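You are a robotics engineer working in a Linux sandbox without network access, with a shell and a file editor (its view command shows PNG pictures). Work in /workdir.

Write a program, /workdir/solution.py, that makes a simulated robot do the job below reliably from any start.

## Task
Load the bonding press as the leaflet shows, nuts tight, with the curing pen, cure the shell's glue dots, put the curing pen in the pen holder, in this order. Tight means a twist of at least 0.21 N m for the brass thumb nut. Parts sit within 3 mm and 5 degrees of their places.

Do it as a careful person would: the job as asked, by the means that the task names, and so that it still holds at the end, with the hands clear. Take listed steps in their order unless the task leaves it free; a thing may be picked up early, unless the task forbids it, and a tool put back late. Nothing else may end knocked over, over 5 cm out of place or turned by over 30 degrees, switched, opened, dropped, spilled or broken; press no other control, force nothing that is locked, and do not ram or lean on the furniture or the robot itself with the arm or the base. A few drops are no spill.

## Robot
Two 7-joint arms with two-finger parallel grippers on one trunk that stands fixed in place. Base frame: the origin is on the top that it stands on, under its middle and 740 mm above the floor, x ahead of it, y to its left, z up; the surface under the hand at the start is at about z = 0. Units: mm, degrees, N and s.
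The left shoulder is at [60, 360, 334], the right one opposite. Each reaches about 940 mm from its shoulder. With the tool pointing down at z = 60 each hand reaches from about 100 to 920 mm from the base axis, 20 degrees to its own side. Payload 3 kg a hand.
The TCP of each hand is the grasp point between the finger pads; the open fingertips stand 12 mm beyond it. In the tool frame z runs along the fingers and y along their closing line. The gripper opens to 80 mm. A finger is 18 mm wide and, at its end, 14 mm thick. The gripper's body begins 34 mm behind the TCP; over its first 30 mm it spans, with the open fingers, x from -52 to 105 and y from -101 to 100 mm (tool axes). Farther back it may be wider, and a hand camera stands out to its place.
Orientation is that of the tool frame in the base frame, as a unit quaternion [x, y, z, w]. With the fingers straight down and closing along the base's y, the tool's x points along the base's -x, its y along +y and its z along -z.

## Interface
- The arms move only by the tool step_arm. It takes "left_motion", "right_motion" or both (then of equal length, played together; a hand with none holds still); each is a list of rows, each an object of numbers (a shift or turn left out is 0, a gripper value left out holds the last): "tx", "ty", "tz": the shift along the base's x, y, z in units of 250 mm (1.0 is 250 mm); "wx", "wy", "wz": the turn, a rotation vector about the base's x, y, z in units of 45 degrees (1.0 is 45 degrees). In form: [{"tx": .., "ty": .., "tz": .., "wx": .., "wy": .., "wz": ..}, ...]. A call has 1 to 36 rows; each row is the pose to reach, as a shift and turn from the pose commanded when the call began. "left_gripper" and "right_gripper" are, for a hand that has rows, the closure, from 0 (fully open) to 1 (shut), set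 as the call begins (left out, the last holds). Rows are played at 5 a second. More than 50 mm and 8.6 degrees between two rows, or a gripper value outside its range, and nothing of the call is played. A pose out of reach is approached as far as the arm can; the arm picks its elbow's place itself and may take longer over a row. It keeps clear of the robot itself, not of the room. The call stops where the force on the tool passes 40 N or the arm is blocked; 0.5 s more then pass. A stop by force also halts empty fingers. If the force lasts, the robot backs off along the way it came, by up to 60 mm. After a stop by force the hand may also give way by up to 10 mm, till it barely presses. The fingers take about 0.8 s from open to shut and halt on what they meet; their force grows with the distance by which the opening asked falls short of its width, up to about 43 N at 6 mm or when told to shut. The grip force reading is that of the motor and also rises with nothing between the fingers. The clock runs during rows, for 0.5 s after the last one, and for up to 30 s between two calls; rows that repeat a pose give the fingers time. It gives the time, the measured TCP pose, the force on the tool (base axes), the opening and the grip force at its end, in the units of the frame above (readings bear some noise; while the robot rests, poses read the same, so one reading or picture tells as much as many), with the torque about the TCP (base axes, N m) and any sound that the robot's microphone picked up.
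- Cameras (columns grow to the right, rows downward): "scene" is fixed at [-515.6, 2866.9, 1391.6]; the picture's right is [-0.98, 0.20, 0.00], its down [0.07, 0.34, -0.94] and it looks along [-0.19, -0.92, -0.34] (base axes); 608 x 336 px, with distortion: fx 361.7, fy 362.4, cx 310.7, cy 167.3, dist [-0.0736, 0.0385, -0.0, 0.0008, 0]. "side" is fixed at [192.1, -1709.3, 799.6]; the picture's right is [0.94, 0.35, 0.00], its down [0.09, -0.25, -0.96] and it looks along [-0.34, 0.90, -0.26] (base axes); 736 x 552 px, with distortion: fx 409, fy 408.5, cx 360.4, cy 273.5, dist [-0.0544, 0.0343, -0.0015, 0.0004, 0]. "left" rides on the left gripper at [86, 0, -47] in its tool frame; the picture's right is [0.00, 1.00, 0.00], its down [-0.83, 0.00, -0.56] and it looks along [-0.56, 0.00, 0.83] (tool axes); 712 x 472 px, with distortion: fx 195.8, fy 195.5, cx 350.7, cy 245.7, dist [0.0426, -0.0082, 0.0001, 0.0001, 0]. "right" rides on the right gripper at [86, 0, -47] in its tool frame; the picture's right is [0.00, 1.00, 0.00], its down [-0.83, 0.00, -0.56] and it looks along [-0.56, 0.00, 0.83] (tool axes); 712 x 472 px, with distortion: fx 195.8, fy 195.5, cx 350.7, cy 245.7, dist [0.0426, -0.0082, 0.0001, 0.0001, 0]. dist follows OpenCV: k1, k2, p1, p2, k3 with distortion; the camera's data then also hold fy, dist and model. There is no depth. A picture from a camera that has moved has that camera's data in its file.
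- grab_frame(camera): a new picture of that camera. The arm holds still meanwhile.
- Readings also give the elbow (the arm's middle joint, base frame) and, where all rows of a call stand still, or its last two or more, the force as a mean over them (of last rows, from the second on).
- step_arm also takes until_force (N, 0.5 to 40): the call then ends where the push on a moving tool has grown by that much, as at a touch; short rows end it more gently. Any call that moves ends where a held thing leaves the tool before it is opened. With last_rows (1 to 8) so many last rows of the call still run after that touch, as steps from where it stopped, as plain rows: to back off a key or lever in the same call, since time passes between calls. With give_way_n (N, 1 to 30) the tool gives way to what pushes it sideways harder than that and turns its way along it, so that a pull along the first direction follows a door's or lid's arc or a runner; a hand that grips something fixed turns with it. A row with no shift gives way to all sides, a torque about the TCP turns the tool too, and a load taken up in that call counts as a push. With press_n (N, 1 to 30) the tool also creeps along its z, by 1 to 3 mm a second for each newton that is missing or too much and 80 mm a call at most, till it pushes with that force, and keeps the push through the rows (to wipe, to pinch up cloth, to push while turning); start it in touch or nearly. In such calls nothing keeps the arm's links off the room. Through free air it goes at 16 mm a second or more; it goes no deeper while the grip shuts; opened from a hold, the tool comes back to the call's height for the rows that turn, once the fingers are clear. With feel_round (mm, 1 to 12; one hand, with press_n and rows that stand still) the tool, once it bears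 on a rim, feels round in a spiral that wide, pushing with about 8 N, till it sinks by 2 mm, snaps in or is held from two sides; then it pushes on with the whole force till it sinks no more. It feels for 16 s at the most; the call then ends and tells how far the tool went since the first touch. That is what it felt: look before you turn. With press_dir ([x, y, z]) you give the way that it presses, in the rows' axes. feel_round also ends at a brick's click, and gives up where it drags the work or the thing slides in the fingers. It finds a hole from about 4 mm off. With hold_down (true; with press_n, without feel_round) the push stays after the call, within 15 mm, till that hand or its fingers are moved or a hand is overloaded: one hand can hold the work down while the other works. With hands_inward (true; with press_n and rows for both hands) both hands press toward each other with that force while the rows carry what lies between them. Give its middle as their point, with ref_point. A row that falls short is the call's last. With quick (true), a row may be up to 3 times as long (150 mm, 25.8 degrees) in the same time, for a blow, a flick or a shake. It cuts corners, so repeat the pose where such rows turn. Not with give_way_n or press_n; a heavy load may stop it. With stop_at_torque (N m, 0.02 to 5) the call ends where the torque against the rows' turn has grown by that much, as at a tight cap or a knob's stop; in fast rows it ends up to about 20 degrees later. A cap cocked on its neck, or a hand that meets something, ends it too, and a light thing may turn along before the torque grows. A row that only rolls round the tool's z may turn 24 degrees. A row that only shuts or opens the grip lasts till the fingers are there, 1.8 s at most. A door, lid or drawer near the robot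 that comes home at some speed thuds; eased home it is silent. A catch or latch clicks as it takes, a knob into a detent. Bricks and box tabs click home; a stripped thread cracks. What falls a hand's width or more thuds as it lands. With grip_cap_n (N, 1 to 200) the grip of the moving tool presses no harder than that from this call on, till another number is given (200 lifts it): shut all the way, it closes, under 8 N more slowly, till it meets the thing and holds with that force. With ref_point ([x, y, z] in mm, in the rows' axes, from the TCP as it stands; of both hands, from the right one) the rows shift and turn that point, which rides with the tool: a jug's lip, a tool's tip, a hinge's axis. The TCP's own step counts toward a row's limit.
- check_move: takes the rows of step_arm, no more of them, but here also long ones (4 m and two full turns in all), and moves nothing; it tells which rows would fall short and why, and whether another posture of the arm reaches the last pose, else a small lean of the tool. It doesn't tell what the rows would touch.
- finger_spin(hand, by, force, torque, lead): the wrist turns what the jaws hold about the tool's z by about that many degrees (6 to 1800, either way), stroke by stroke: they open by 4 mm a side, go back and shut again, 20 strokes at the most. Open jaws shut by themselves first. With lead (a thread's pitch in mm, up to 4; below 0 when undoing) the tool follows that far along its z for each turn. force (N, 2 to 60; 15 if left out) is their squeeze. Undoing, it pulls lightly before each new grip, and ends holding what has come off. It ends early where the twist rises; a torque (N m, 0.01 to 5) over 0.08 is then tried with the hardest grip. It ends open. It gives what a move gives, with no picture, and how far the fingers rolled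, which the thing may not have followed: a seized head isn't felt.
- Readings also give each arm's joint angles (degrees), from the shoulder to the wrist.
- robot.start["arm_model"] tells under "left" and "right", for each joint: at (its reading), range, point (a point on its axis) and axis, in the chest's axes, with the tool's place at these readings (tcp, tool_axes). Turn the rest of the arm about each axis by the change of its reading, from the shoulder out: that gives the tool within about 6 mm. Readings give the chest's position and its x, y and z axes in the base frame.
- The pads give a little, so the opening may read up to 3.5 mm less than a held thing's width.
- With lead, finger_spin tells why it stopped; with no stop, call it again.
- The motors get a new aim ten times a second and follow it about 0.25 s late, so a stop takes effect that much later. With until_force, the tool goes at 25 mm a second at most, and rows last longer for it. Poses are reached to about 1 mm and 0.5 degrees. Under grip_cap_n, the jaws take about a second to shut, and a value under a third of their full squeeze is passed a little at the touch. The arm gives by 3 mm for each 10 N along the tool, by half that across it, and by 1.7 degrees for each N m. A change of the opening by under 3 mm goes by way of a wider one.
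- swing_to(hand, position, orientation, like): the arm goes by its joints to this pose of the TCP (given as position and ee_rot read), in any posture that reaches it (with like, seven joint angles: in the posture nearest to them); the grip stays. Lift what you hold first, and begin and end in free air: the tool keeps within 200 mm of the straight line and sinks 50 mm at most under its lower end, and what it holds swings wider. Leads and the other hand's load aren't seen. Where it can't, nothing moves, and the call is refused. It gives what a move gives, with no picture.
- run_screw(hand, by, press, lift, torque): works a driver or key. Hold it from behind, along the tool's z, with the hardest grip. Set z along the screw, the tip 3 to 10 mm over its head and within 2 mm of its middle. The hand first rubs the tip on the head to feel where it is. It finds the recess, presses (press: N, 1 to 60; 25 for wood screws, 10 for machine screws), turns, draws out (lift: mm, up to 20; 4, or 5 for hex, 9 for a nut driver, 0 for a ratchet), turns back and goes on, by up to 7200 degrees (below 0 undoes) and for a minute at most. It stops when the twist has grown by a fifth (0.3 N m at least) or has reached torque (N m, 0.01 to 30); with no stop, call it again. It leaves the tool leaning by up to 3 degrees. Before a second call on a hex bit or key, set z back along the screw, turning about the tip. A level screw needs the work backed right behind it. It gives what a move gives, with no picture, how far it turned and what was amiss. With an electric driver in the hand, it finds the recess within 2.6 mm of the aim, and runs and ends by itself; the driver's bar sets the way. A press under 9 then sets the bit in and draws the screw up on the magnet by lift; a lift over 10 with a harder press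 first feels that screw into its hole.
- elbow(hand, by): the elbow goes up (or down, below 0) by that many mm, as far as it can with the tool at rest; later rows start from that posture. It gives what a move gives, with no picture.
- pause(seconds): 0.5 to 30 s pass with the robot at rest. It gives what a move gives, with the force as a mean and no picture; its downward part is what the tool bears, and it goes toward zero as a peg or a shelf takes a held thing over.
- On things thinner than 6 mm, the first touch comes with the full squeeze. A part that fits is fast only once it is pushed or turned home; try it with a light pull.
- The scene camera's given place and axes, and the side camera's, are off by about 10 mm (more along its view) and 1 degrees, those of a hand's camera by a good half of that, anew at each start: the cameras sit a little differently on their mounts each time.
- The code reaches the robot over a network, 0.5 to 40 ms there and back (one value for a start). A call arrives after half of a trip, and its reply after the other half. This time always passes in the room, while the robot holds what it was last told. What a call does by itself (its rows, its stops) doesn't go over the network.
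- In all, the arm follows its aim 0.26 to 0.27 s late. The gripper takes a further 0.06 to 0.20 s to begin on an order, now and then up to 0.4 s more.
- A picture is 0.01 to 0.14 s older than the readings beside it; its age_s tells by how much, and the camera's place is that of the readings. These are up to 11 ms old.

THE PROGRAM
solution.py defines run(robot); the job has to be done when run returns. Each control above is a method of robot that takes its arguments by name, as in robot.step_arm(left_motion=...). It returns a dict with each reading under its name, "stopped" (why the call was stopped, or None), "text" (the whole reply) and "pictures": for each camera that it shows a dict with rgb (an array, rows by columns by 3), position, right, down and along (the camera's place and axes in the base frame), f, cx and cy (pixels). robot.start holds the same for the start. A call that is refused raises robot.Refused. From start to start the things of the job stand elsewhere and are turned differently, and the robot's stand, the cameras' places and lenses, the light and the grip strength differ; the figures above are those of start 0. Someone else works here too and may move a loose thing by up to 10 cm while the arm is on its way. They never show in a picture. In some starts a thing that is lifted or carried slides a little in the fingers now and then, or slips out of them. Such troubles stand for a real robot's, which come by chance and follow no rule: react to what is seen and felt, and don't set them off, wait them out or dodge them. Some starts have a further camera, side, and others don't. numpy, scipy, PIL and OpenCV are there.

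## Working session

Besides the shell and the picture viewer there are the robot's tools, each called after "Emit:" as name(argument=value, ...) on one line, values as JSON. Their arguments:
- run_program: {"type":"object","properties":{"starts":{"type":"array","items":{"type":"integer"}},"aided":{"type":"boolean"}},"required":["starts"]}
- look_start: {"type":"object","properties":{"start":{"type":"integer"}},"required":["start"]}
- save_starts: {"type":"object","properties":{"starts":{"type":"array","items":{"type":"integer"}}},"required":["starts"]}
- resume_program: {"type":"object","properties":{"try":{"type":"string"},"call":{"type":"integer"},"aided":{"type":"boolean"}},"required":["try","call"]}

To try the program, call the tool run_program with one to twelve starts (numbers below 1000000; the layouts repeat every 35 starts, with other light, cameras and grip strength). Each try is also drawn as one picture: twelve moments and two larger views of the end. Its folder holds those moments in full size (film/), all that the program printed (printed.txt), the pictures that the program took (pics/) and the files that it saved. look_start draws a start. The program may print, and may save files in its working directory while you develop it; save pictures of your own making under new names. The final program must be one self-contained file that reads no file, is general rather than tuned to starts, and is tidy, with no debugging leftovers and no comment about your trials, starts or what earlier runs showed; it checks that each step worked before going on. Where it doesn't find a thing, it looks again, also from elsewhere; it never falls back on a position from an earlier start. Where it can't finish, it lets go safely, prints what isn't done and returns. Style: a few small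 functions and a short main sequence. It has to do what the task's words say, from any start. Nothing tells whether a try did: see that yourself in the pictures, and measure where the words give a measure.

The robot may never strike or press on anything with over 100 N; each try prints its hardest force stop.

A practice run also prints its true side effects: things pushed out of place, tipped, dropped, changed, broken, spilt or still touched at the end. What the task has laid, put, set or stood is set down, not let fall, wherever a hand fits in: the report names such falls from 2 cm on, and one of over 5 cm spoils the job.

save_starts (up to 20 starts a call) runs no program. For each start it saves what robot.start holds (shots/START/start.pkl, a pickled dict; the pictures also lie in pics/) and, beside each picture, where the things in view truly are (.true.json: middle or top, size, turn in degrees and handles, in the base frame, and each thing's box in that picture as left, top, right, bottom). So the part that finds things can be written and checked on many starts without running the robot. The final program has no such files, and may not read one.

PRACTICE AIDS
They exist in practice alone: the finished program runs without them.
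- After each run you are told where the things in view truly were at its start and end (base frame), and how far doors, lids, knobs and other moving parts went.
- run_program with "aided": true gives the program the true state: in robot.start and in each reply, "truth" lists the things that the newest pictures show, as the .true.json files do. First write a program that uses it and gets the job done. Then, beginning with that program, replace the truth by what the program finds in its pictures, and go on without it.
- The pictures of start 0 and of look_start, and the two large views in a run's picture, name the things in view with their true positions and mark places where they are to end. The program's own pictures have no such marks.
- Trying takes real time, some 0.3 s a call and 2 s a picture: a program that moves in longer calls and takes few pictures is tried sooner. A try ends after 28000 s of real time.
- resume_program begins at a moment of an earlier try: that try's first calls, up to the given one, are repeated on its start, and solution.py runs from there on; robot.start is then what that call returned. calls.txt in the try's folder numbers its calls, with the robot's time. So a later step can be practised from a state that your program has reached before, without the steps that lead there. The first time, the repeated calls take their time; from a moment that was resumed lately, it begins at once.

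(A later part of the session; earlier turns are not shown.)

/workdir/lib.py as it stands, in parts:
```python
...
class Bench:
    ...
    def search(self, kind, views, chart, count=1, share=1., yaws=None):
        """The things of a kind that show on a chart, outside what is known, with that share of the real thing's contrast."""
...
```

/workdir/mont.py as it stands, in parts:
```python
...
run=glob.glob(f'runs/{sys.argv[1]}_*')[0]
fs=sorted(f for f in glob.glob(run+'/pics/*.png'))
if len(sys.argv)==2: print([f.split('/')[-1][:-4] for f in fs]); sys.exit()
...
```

Emit:
run_program(starts=[143,144,145,146,147,148,149,150,151,173])

```text
start 143: the program ran to its end; ended at 1243 s after 682 calls; force stops 1, the hardest at 40 N; side effects: none; picture: runs/059_start143/film.png
truly, at the start (base frame, mm): locating pin middle [485.0, 73.0, 16.0], turned 15.0 degrees; locating pin middle [516.0, -96.0, 16.0], turned -147.0 degrees; grey cover shell middle [177.0, 271.0, 7.0], turned 68.0 degrees; green display middle [362.0, 342.0, 5.0], turned 123.0 degrees; cover glass middle [353.0, 138.0, 2.0], turned -105.0 degrees; black pressure plate middle [285.0, -285.0, 23.0], turned 137.0 degrees; brass thumb nut middle [493.0, -7.0, 7.0], turned -57.0 degrees; brass thumb nut middle [431.0, -501.0, 7.0], turned 55.0 degrees; curing pen middle [390.0, -420.0, 67.0], turned -90.0 degrees; pen holder top [390.0, -420.0, 6.0], turned -90.0 degrees; leaflet middle [648.0, -25.0, 133.0], turned -90.0 degrees
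truly, at the end (base frame, mm): locating pin middle [238.0, -86.0, 70.0], turned -51.0 degrees; locating pin middle [238.0, -14.0, 70.0], turned -85.0 degrees; locating pin middle [312.0, -86.0, 70.0], turned 75.0 degrees; locating pin middle [312.0, -14.0, 70.0], turned 42.0 degrees; grey cover shell middle [275.0, -50.0, 70.0], turned 90.0 degrees; cover glass middle [275.0, -50.0, 79.0], turned -90.0 degrees; black pressure plate middle [274.0, -50.0, 104.0], turned 90.0 degrees; brass thumb nut middle [275.0, -128.0, 105.0], turned 40.0 degrees; curing pen middle [391.0, -418.0, 67.0], turned -90.0 degrees; pen holder top [390.0, -420.0, 6.0], turned -90.0 degrees

start 144: the program ran to its end; ended at 1157 s after 643 calls; force stops 0; side effects: none; picture: runs/059_start144/film.png
truly, at the start (base frame, mm): locating pin middle [314.0, 59.0, 16.0], turned 78.0 degrees; locating pin middle [354.0, 55.0, 16.0], turned -117.0 degrees; locating pin middle [286.0, 299.0, 16.0], turned -158.0 degrees; locating pin middle [349.0, 93.0, 16.0], turned 68.0 degrees; grey cover shell middle [294.0, 218.0, 7.0], turned -136.0 degrees; green display middle [8.0, 241.0, 5.0], turned -119.0 degrees; cover glass middle [360.0, 335.0, 16.0], turned -75.0 degrees; black pressure plate middle [189.0, -153.0, 23.0], turned -112.0 degrees; brass thumb nut middle [378.0, -218.0, 7.0], turned 66.0 degrees; brass thumb nut middle [313.0, -73.0, 7.0], turned 154.0 degrees; curing pen middle [290.0, -320.0, 67.0], turned -90.0 degrees; pen holder top [290.0, -320.0, 6.0], turned -90.0 degrees; leaflet middle [536.0, 36.0, 133.0], turned -96.0 degrees
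truly, at the end (base frame, mm): locating pin middle [212.0, 14.0, 70.0], turned -123.0 degrees; locating pin middle [211.0, 86.0, 70.0], turned 122.0 degrees; locating pin middle [138.0, 14.0, 70.0], turned -129.0 degrees; locating pin middle [139.0, 86.0, 70.0], turned 7.0 degrees; grey cover shell middle [175.0, 49.0, 70.0], turned 90.0 degrees; cover glass middle [175.0, 50.0, 79.0], turned -90.0 degrees; black pressure plate middle [175.0, 50.0, 104.0], turned -90.0 degrees; brass thumb nut middle [175.0, -28.0, 106.0], turned -58.0 degrees; brass thumb nut middle [175.0, 128.0, 106.0], turned 53.0 degrees; curing pen middle [291.0, -321.0, 67.0], turned -90.0 degrees; pen holder top [290.0, -320.0, 6.0], turned -90.0 degrees; green valve middle [285.0, -1020.0, 24.0], turned -90.0 degrees; blue valve middle [285.0, -1075.0, 24.0], turned -90.0 degrees; throttle plate middle [190.0, -1020.0, 6.0], turned -90.0 degrees

start 145: the program ran to its end; ended at 1440 s after 776 calls; force stops 0; side effects: none; picture: runs/059_start145/film.png
truly, at the start (base frame, mm): locating pin middle [370.0, 189.0, 16.0], turned 91.0 degrees; locating pin middle [431.0, 36.0, 16.0], turned 81.0 degrees; locating pin middle [475.0, 55.0, 16.0], turned 115.0 degrees; locating pin middle [326.0, 157.0, 16.0], turned -51.0 degrees; grey cover shell middle [365.0, 337.0, 7.0], turned 68.0 degrees; green display middle [537.0, 350.0, 5.0], turned -67.0 degrees; cover glass middle [455.0, 330.0, 16.0], turned -90.0 degrees; black pressure plate middle [168.0, -138.0, 23.0], turned -11.0 degrees; brass thumb nut middle [492.0, -345.0, 7.0], turned -51.0 degrees; curing pen middle [390.0, -320.0, 67.0], turned -90.0 degrees; pen holder top [390.0, -320.0,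 6.0], turned -90.0 degrees; leaflet middle [635.0, 72.0, 133.0], turned -98.0 degrees
truly, at the end (base frame, mm): grey cover shell middle [275.0, 50.0, 70.0], turned -90.0 degrees; green display middle [275.0, 50.0, 72.0], turned -90.0 degrees; cover glass middle [274.0, 50.0, 79.0], turned -90.0 degrees; black pressure plate middle [275.0, 50.0, 104.0], turned 90.0 degrees; curing pen middle [389.0, -320.0, 67.0], turned -90.0 degrees; pen holder top [390.0, -320.0, 6.0], turned -90.0 degrees; green valve middle [385.0, -1020.0, 24.0], turned -90.0 degrees; throttle plate middle [290.0, -1020.0, 6.0], turned -90.0 degrees; blue valve middle [385.0, -1075.0, 24.0], turned -90.0 degrees; throttle plate middle [290.0, -1075.0, 6.0], turned -90.0 degrees
Trying again: the locating pin slipped out of the fingers
Trying again: the locating pin slipped out of the fingers
Trying again: the locating pin slipped out of the fingers

start 146: the program ran to its end; ended at 1443 s after 810 calls; force stops 1, the hardest at 40 N; side effects: none; picture: runs/059_start146/film.png
truly, at the start (base frame, mm): locating pin middle [591.0, 305.0, 16.0], turned 145.0 degrees; locating pin middle [461.0, 93.0, 16.0], turned 30.0 degrees; locating pin middle [408.0, -49.0, 16.0], turned -126.0 degrees; locating pin middle [395.0, 245.0, 16.0], turned 110.0 degrees; grey cover shell middle [450.0, 463.0, 7.0], turned 108.0 degrees; green display middle [93.0, 134.0, 5.0], turned -1.0 degrees; cover glass middle [442.0, 353.0, 15.0], turned -87.0 degrees; black pressure plate middle [244.0, -239.0, 23.0], turned -95.0 degrees; brass thumb nut middle [225.0, -372.0, 7.0], turned -83.0 degrees; brass thumb nut middle [431.0, -155.0, 7.0], turned 8.0 degrees; curing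 pen middle [390.0, -320.0, 67.0], turned -90.0 degrees; pen holder top [390.0, -320.0, 6.0], turned -90.0 degrees; leaflet middle [632.0, 48.0, 133.0], turned -99.0 degrees
truly, at the end (base frame, mm): locating pin middle [238.0, 86.0, 70.0], turned -45.0 degrees; locating pin middle [312.0, 14.0, 70.0], turned 71.0 degrees; locating pin middle [311.0, 86.0, 70.0], turned -116.0 degrees; locating pin middle [238.0, 14.0, 70.0], turned -10.0 degrees; grey cover shell middle [275.0, 50.0, 70.0], turned 90.0 degrees; green display middle [274.0, 50.0, 72.0], turned -90.0 degrees; cover glass middle [274.0, 50.0, 79.0], turned -90.0 degrees; black pressure plate middle [274.0, 50.0, 103.0], turned -90.0 degrees; brass thumb nut middle [275.0, -28.0, 106.0], turned 172.0 degrees; brass thumb nut middle [275.0, 128.0, 106.0], turned 23.0 degrees; curing pen middle [390.0, -320.0, 67.0], turned -90.0 degrees; pen holder top [390.0, -320.0, 6.0], turned -90.0 degrees; green valve middle [385.0, -1020.0, 24.0], turned -90.0 degrees; throttle plate middle [290.0, -1020.0, 6.0], turned -90.0 degrees; blue valve middle [385.0, -1075.0, 24.0], turned -90.0 degrees; throttle plate middle [290.0, -1075.0, 6.0], turned -90.0 degrees
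Trying again: the glass slipped out of the fingers
Trying again: the glass slipped out of the fingers

start 147: the program ran to its end; ended at 1400 s after 763 calls; force stops 1, the hardest at 40 N; side effects: none; picture: runs/059_start147/film.png
truly, at the start (base frame, mm): locating pin middle [365.0, 60.0, 16.0], turned -136.0 degrees; locating pin middle [341.0, -52.0, 16.0], turned -95.0 degrees; grey cover shell middle [344.0, 146.0, 7.0], turned 67.0 degrees; green display middle [584.0, 237.0, 5.0], turned 82.0 degrees; cover glass middle [443.0, 270.0, 16.0], turned -86.0 degrees; black pressure plate middle [264.0, -362.0, 23.0], turned -87.0 degrees; brass thumb nut middle [377.0, -259.0, 7.0], turned -136.0 degrees; brass thumb nut middle [407.0, -204.0, 7.0], turned 117.0 degrees; curing pen middle [390.0, -420.0, 67.0], turned -90.0 degrees; pen holder top [390.0, -420.0, 6.0], turned -90.0 degrees; leaflet middle [624.0, -31.0, 133.0], turned -93.0 degrees
truly, at the end (base frame, mm): locating pin middle [312.0, -14.0, 70.0], turned 175.0 degrees; locating pin middle [312.0, -86.0, 70.0], turned -113.0 degrees; grey cover shell middle [274.0, -50.0, 70.0], turned 90.0 degrees; green display middle [274.0, -50.0, 72.0], turned 90.0 degrees; cover glass middle [275.0, -50.0, 79.0], turned -90.0 degrees; black pressure plate middle [275.0, -50.0, 103.0], turned 90.0 degrees; brass thumb nut middle [275.0, 28.0, 106.0], turned 49.0 degrees; brass thumb nut middle [275.0, -128.0, 106.0], turned 25.0 degrees; curing pen middle [390.0, -420.0, 67.0], turned -91.0 degrees; pen holder top [390.0, -420.0, 6.0], turned -90.0 degrees
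Trying again: the locating pin is not where it was
Trying again: the fingers did not get hold of the thumb nut

start 148: the program ran to its end; ended at 1634 s after 972 calls; force stops 0; side effects: none; picture: runs/059_start148/film.png
truly, at the start (base frame, mm): locating pin middle [387.0, 130.0, 16.0], turned 150.0 degrees; locating pin middle [121.0, 238.0, 16.0], turned 146.0 degrees; locating pin middle [394.0, 213.0, 16.0], turned 102.0 degrees; locating pin middle [514.0, 457.0, 16.0], turned -94.0 degrees; grey cover shell middle [449.0, 106.0, 7.0], turned 86.0 degrees; green display middle [194.0, 469.0, 5.0], turned 56.0 degrees; cover glass middle [419.0, 377.0, 11.0], turned -89.0 degrees; black pressure plate middle [187.0, -167.0, 23.0], turned 107.0 degrees; brass thumb nut middle [449.0, -26.0, 7.0], turned 174.0 degrees; brass thumb nut middle [461.0, -184.0, 7.0], turned 68.0 degrees; curing pen middle [390.0, -270.0, 67.0], turned -90.0 degrees; pen holder top [390.0, -270.0, 6.0], turned -90.0 degrees; leaflet middle [610.0, 97.0, 133.0], turned -90.0 degrees
truly, at the end (base frame, mm): locating pin middle [312.0, 136.0, 70.0], turned 110.0 degrees; locating pin middle [238.0, 136.0, 70.0], turned -88.0 degrees; locating pin middle [311.0, 65.0, 70.0], turned 122.0 degrees; locating pin middle [238.0, 64.0, 70.0], turned 117.0 degrees; grey cover shell middle [275.0, 100.0, 70.0], turned 90.0 degrees; green display middle [275.0, 100.0, 72.0], turned -91.0 degrees; cover glass middle [275.0, 100.0, 79.0], turned -90.0 degrees; black pressure plate middle [275.0, 100.0, 103.0], turned 90.0 degrees; brass thumb nut middle [275.0, 178.0, 106.0], turned -137.0 degrees; brass thumb nut middle [275.0, 22.0, 106.0], turned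 -77.0 degrees; curing pen middle [388.0, -270.0, 67.0], turned -90.0 degrees; pen holder top [390.0, -270.0, 6.0], turned -90.0 degrees; green valve middle [385.0, -970.0, 24.0], turned -90.0 degrees; throttle plate middle [290.0, -970.0, 6.0], turned -90.0 degrees; blue valve middle [385.0, -1025.0, 24.0], turned -90.0 degrees; throttle plate middle [290.0, -1025.0, 6.0], turned -90.0 degrees
Trying again: the locating pin is not where it was
Trying again: the locating pin slipped out of the fingers
Trying again: the thumb nut slipped out of the fingers

start 149: the program ran to its end; ended at 1160 s after 616 calls; force stops 1, the hardest at 40 N; side effects: none; picture: runs/059_start149/film.png
truly, at the start (base frame, mm): locating pin middle [434.0, 431.0, 16.0], turned 84.0 degrees; locating pin middle [365.0, 133.0, 16.0], turned -65.0 degrees; locating pin middle [452.0, 219.0, 16.0], turned -155.0 degrees; locating pin middle [566.0, 393.0, 16.0], turned 125.0 degrees; grey cover shell middle [408.0, -127.0, 7.0], turned 4.0 degrees; green display middle [356.0, 309.0, 5.0], turned 80.0 degrees; cover glass middle [434.0, 307.0, 14.0], turned -92.0 degrees; black pressure plate middle [175.0, -180.0, 23.0], turned 74.0 degrees; brass thumb nut middle [395.0, -216.0, 7.0], turned -23.0 degrees; brass thumb nut middle [276.0, -106.0, 7.0], turned -135.0 degrees; curing pen middle [390.0, -320.0, 67.0], turned -90.0 degrees; pen holder top [390.0, -320.0, 6.0], turned -90.0 degrees; leaflet middle [628.0, 59.0, 133.0], turned -96.0 degrees
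truly, at the end (base frame, mm): locating pin middle [238.0, 14.0, 70.0], turned -67.0 degrees; locating pin middle [312.0, 14.0, 70.0], turned -23.0 degrees; locating pin middle [312.0, 86.0, 70.0], turned -157.0 degrees; grey cover shell middle [275.0, 50.0, 70.0], turned 90.0 degrees; green display middle [276.0, 50.0, 72.0], turned 90.0 degrees; cover glass middle [274.0, 50.0, 79.0], turned -90.0 degrees; black pressure plate middle [274.0, 51.0, 103.0], turned 90.0 degrees; brass thumb nut middle [275.0, -28.0, 106.0], turned -57.0 degrees; curing pen middle [391.0, -319.0, 67.0], turned -90.0 degrees; pen holder top [390.0, -320.0, 6.0], turned -90.0 degrees; green valve middle [385.0, -1020.0, 24.0], turned -90.0 degrees; throttle plate middle [290.0, -1020.0, 6.0], turned -90.0 degrees; blue valve middle [385.0, -1075.0, 24.0], turned -90.0 degrees; throttle plate middle [290.0, -1075.0, 6.0], turned -90.0 degrees

start 150: the program ran to its end; ended at 1221 s after 652 calls; force stops 1, the hardest at 40 N; side effects: none; picture: runs/059_start150/film.png
truly, at the start (base frame, mm): locating pin middle [478.0, 37.0, 16.0], turned -69.0 degrees; locating pin middle [424.0, 123.0, 16.0], turned -156.0 degrees; locating pin middle [532.0, 324.0, 16.0], turned 7.0 degrees; locating pin middle [317.0, -97.0, 16.0], turned 103.0 degrees; grey cover shell middle [226.0, 200.0, 7.0], turned -4.0 degrees; green display middle [343.0, 223.0, 5.0], turned 27.0 degrees; cover glass middle [385.0, 325.0, 2.0], turned -73.0 degrees; black pressure plate middle [198.0, -228.0, 23.0], turned -75.0 degrees; brass thumb nut middle [375.0, -146.0, 7.0], turned 84.0 degrees; brass thumb nut middle [436.0, -74.0, 7.0], turned 44.0 degrees; curing pen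 middle [390.0, -320.0, 67.0], turned -90.0 degrees; pen holder top [390.0, -320.0, 6.0], turned -90.0 degrees; leaflet middle [611.0, 70.0, 133.0], turned -87.0 degrees
truly, at the end (base frame, mm): locating pin middle [238.0, 14.0, 70.0], turned -119.0 degrees; locating pin middle [312.0, 14.0, 70.0], turned -26.0 degrees; locating pin middle [312.0, 86.0, 70.0], turned 143.0 degrees; grey cover shell middle [275.0, 50.0, 70.0], turned -90.0 degrees; cover glass middle [275.0, 50.0, 79.0], turned -90.0 degrees; black pressure plate middle [275.0, 51.0, 103.0], turned 90.0 degrees; brass thumb nut middle [275.0, -28.0, 106.0], turned 123.0 degrees; curing pen middle [390.0, -320.0, 67.0], turned -90.0 degrees; pen holder top [390.0, -320.0, 6.0], turned -90.0 degrees; green valve middle [385.0, -1020.0, 24.0], turned -90.0 degrees; throttle plate middle [290.0, -1020.0, 6.0], turned -90.0 degrees; blue valve middle [385.0, -1075.0, 24.0], turned -90.0 degrees; throttle plate middle [290.0, -1075.0, 6.0], turned -90.0 degrees

start 151: the program ran to its end; ended at 1459 s after 827 calls; force stops 1, the hardest at 40 N; side effects: none; picture: runs/059_start151/film.png
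truly, at the start (base frame, mm): locating pin middle [351.0, 243.0, 16.0], turned -45.0 degrees; locating pin middle [356.0, 107.0, 16.0], turned 109.0 degrees; grey cover shell middle [392.0, -188.0, 7.0], turned 154.0 degrees; green display middle [342.0, 344.0, 5.0], turned -108.0 degrees; cover glass middle [436.0, 228.0, 12.0], turned -72.0 degrees; black pressure plate middle [183.0, -370.0, 23.0], turned -75.0 degrees; brass thumb nut middle [260.0, -231.0, 7.0], turned 136.0 degrees; brass thumb nut middle [158.0, -161.0, 7.0], turned -55.0 degrees; curing pen middle [340.0, -370.0, 67.0], turned -90.0 degrees; pen holder top [340.0, -370.0, 6.0], turned -90.0 degrees; leaflet middle [603.0, -1.0, 133.0], turned -90.0 degrees
truly, at the end (base frame, mm): locating pin middle [188.0, -36.0, 70.0], turned 154.0 degrees; locating pin middle [262.0, -35.0, 70.0], turned 70.0 degrees; locating pin middle [188.0, 36.0, 70.0], turned 107.0 degrees; locating pin middle [262.0, 36.0, 70.0], turned 137.0 degrees; grey cover shell middle [225.0, 0.0, 70.0], turned 91.0 degrees; green display middle [225.0, 0.0, 72.0], turned -89.0 degrees; cover glass middle [224.0, 0.0, 79.0], turned -90.0 degrees; black pressure plate middle [225.0, 0.0, 103.0], turned 90.0 degrees; brass thumb nut middle [225.0, 78.0, 106.0], turned 150.0 degrees; brass thumb nut middle [225.0, -78.0, 106.0], turned -56.0 degrees; curing pen middle [341.0, -370.0, 67.0], turned -90.0 degrees; pen holder top [340.0, -370.0, 6.0], turned -90.0 degrees; green valve middle [335.0, -1070.0, 24.0], turned -90.0 degrees; throttle plate middle [240.0, -1070.0, 6.0], turned -90.0 degrees
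Trying again: the locating pin slipped out of the fingers
Trying again: the fingers did not get hold of the display
Trying again: the thumb nut is not where it was

start 173: the program ran to its end; ended at 1395 s after 765 calls; force stops 1, the hardest at 40 N; side effects: none; picture: runs/059_start173/film.png
truly, at the start (base frame, mm): locating pin middle [344.0, 437.0, 16.0], turned 80.0 degrees; locating pin middle [306.0, 577.0, 16.0], turned 34.0 degrees; locating pin middle [440.0, 444.0, 16.0], turned 123.0 degrees; grey cover shell middle [409.0, 344.0, 7.0], turned -136.0 degrees; green display middle [462.0, 627.0, 5.0], turned 179.0 degrees; cover glass middle [455.0, 530.0, 16.0], turned -90.0 degrees; black pressure plate middle [228.0, 9.0, 23.0], turned 172.0 degrees; brass thumb nut middle [388.0, -6.0, 7.0], turned 17.0 degrees; brass thumb nut middle [402.0, 165.0, 7.0], turned 30.0 degrees; curing pen middle [390.0, -120.0, 67.0], turned -90.0 degrees; pen holder top [390.0, -120.0, 6.0], turned -90.0 degrees; leaflet middle [631.0, 311.0, 133.0], turned -80.0 degrees
truly, at the end (base frame, mm): locating pin middle [239.0, 214.0, 70.0], turned 45.0 degrees; locating pin middle [312.0, 214.0, 70.0], turned 76.0 degrees; locating pin middle [238.0, 286.0, 70.0], turned -8.0 degrees; locating pin middle [312.0, 286.0, 70.0], turned 135.0 degrees; grey cover shell middle [275.0, 250.0, 70.0], turned 90.0 degrees; cover glass middle [276.0, 251.0, 79.0], turned -90.0 degrees; black pressure plate middle [275.0, 249.0, 104.0], turned 90.0 degrees; brass thumb nut middle [275.0, 172.0, 106.0], turned -120.0 degrees; curing pen middle [391.0, -120.0, 67.0], turned -90.0 degrees; pen holder top [390.0, -120.0, 6.0], turned -90.0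 degrees; green valve middle [385.0, -820.0, 24.0], turned -90.0 degrees; blue valve middle [385.0, -875.0, 24.0], turned -90.0 degrees; yellow valve middle [385.0, -930.0, 24.0], turned -90.0 degrees; throttle plate middle [290.0, -820.0, 6.0], turned -90.0 degrees; throttle plate middle [290.0, -875.0, 6.0], turned -90.0 degrees; throttle plate middle [290.0, -930.0, 6.0], turned -90.0 degrees
```

```bash
cd /workdir; ls runs/059_start145 runs/059_start145/film; for r in runs/059_*; do echo $r; grep -E "withstands|is_pale" -A3 $r/log.txt | grep -E "\-> (True|False)" | awk '{printf "%s %s %s| ", $3,$4,$5}'; echo; done
```

```text
runs/059_start145:
calls.txt
film
film.png
log.txt
pics
pics.pkl
printed.txt
prof.txt
solution.py

runs/059_start145/film:
00_0s.png
01_39s.png
02_83s.png
03_143s.png
04_201s.png
05_281s.png
06_350s.png
07_489s.png
08_710s.png
09_1006s.png
10_1240s.png
11_1440s.png
runs/059_start143
False  | False  | False  | False  | True  | True  | True  | True  | 
runs/059_start144
False  | False  | False  | False  | True  | True  | True  | True  | 
runs/059_start145
False  | False  | False  | False  | True  | True  | True  | True  | 
runs/059_start146
False [-0.02] | False  | False  | False  | False  | True  | True  | True  | True  | 
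runs/059_start147
False  | False  | False  | False  | True  | True  | True  | True  | 
runs/059_start148
False  | False  | False  | False  | True  | True  | True  | True  | 
runs/059_start149
False  | False  | False  | False  | True  | True  | True  | True  | 
runs/059_start150
False  | False  | False  | False  | True  | True  | True  | True  | 
runs/059_start151
False  | False  | False  | False  | True  | True  | True  | True  | 
runs/059_start173
False  | False  | False  | False  | True  | True  | True  | True  | 
```

View /workdir/runs/059_start145/film.png

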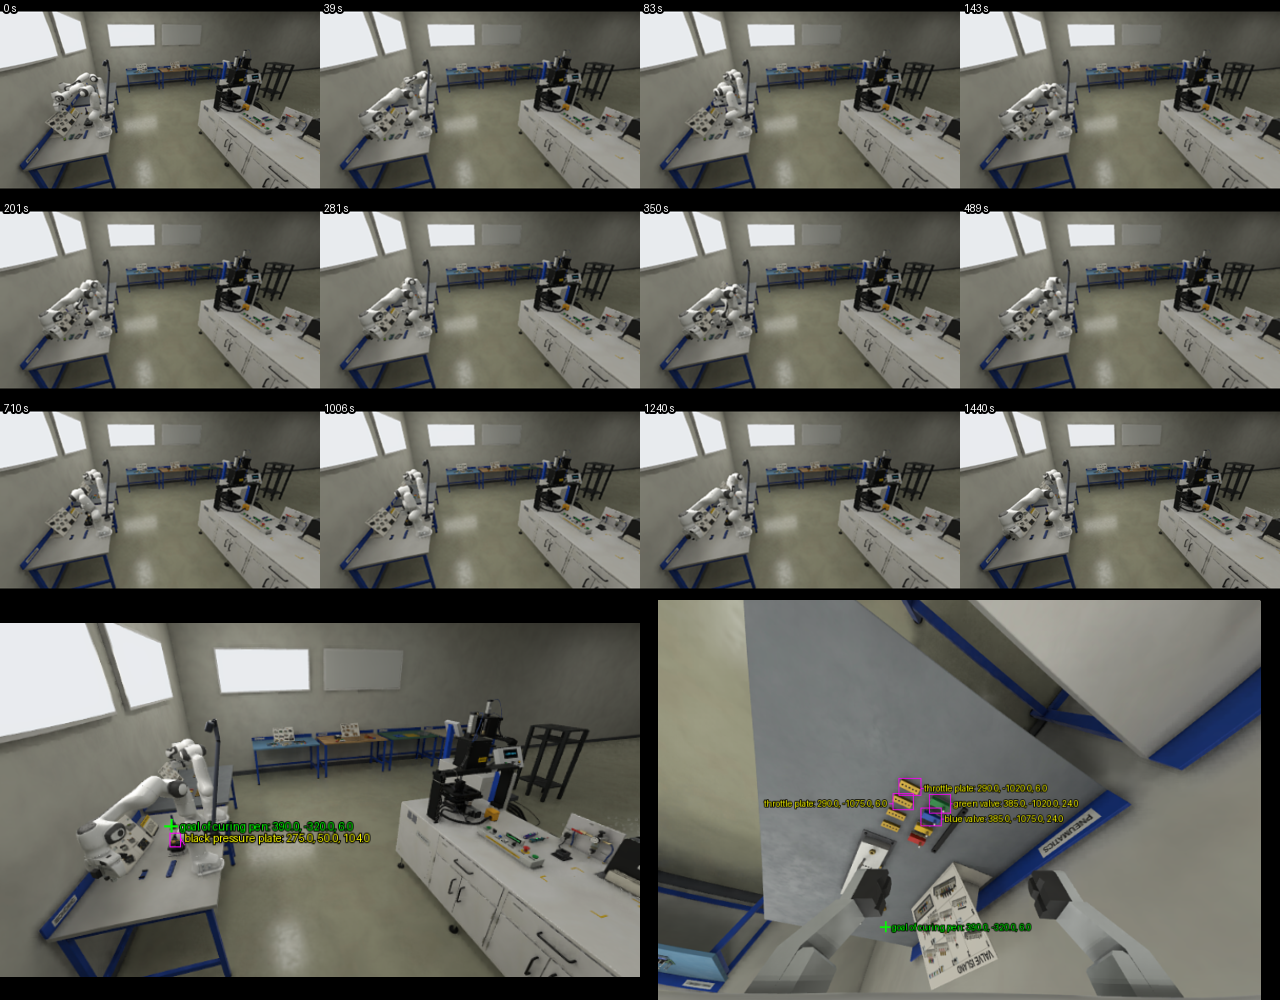

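```bash
cd /workdir; ls runs/059_start145/pics | tail -6; cat runs/059_start145/pics/$(ls runs/059_start145/pics | grep json | tail -1) | head -c 700; echo; tail -5 runs/059_start145/calls.txt | cut -c1-200; ./lg2 059_start146 900 1300 150 | grep -E "withstands|True|False|torque" | head -20
```

```text
824_right.json
824_right.png
826_right.json
826_right.png
828_right.json
828_right.png
{"position": [259.5, 5.0, 203.7], "right": [-0.8805, 0.4742, 0.0006], "down": [0.4335, 0.8045, 0.406], "along": [0.192, 0.3577, -0.9139], "f": 195.8, "cx": 350.7, "cy": 245.7, "fy": 195.5, "dist": [0.0426, -0.0082, 0.0001, 0.0001, 0], "model": "radial", "age_s": 0.043}
772 1430.0 s step_arm
773 1430.0 s grab_frame
774 1438.0 s step_arm
775 1439.0 s step_arm
776 1440.1 s swing_to
 1154 STOP r (275.1,127.9,113.5 y126 l-0) F [-0.8, 0.4, 0.3] the twist at the wrist rose to the torque asked for 
 1158 -> the twist at the wrist rose to the torque asked for <nut [274.9 128.1 98.5]> j7 -45.0
 1204 STOP l (275.0,-27.7,114.6 y-96 l0) F [-0.2, -0.4, -0.6] the twist at the wrist rose to the torque asked for 
 1208 -> the twist at the wrist rose to the torque asked for <nut [274.8 -27.9 98.1]> j7 -45.3
 1208 withstands <nut [274.9 128.1 98.5]> 0.30
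 1242 STOP r (275.0,127.6,115.0 y98 l0) F [0.3, 0.6, 0.3] 7 : the torque grew by the amount asked 
 1245 -> True [-0.01]
 1245 withstands <nut [274.8 -27.9 98.1]> 0.30
 1286 -> False [-0.02]
 1286 withstands <nut [274.8 -27.9 98.1]> 0.23
```

```bash
cd /workdir; cat > endview.py <<'E'
"""endview.py RUNPREFIX: a top-down chart of the press from the last hand pictures, and the four dots before/after."""
import sys, glob, json, re, os, cv2, numpy as np
def load(f):
    j=json.load(open(f[:-4]+'.json')); return cv2.imread(f), j
def proj(j,P):
    d=P-np.array(j['position']); x=d@j['right']; y=d@j['down']; z=d@j['along']; x=x/z; y=y/z
    k1,k2,p1,p2=j['dist'][:4]; r=x*x+y*y; g=1+(k1+k2*r)*r
    return np.stack([j['cx']+j['f']*x*g, j['cy']+j['fy']*y*g],-1).astype(np.float32)
def chart(f,c,z,hx,hy,s):
    im,j=load(f); X,Y=np.meshgrid(np.arange(hx,-hx,-1/s),np.arange(hy,-hy,-1/s),indexing='ij')
    return cv2.remap(im,proj(j,np.stack([X+c[0],Y+c[1],0*X+z],-1)),None,cv2.INTER_CUBIC)
tiles=[]
for a in sys.argv[2:]:
    n,x,y=a.split(','); r=f'runs/{sys.argv[1]}_start{n}'; c=(float(x),float(y))
    fs=sorted((f for f in glob.glob(r+'/pics/*.png') if re.search('left|right',f)),key=lambda f:int(os.path.basename(f).split('_')[0]))
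    t=chart(fs[-1],c,96,70,110,2.6).copy(); cv2.putText(t,n,(5,20),0,.7,(0,0,255),2); tiles.append(t)
while len(tiles)%3: tiles.append(tiles[0]*0)
cv2.imwrite('v/a.png',np.vstack([np.hstack(tiles[k:k+3]) for k in range(0,len(tiles),3)]))
E
python endview.py 059 143,275,-50 144,175,50 145,275,50 146,275,50 147,275,-50 148,275,100 149,275,50 150,275,50 151,225,0 173,275,250; ./lg2 059_start146 1280 1330 150 | head
```

```text
 1286 -> False [-0.02]
 1286 withstands <nut [274.8 -27.9 98.1]> 0.23
 1286 choose <nut [274.8 -27.9 98.1]> [<nut [274.8 -27.9 98.1]>] []
 1286 -> [l w46 (274.8,-27.9,114.1 y-110 l0)->(274.8,-27.9,114.1 y-120 l-0)] 
 1303 STOP l (275.0,-28.1,113.9 y-114 l-0) F [-0.9, 0.0, 1.4] 3 : the torque grew by the amount asked 
 1306 -> True [0.02]
 1306 cure
 1306 load curing pen
 1306 is_pale [45 19]
 1313 is_pale [45 -19]
```

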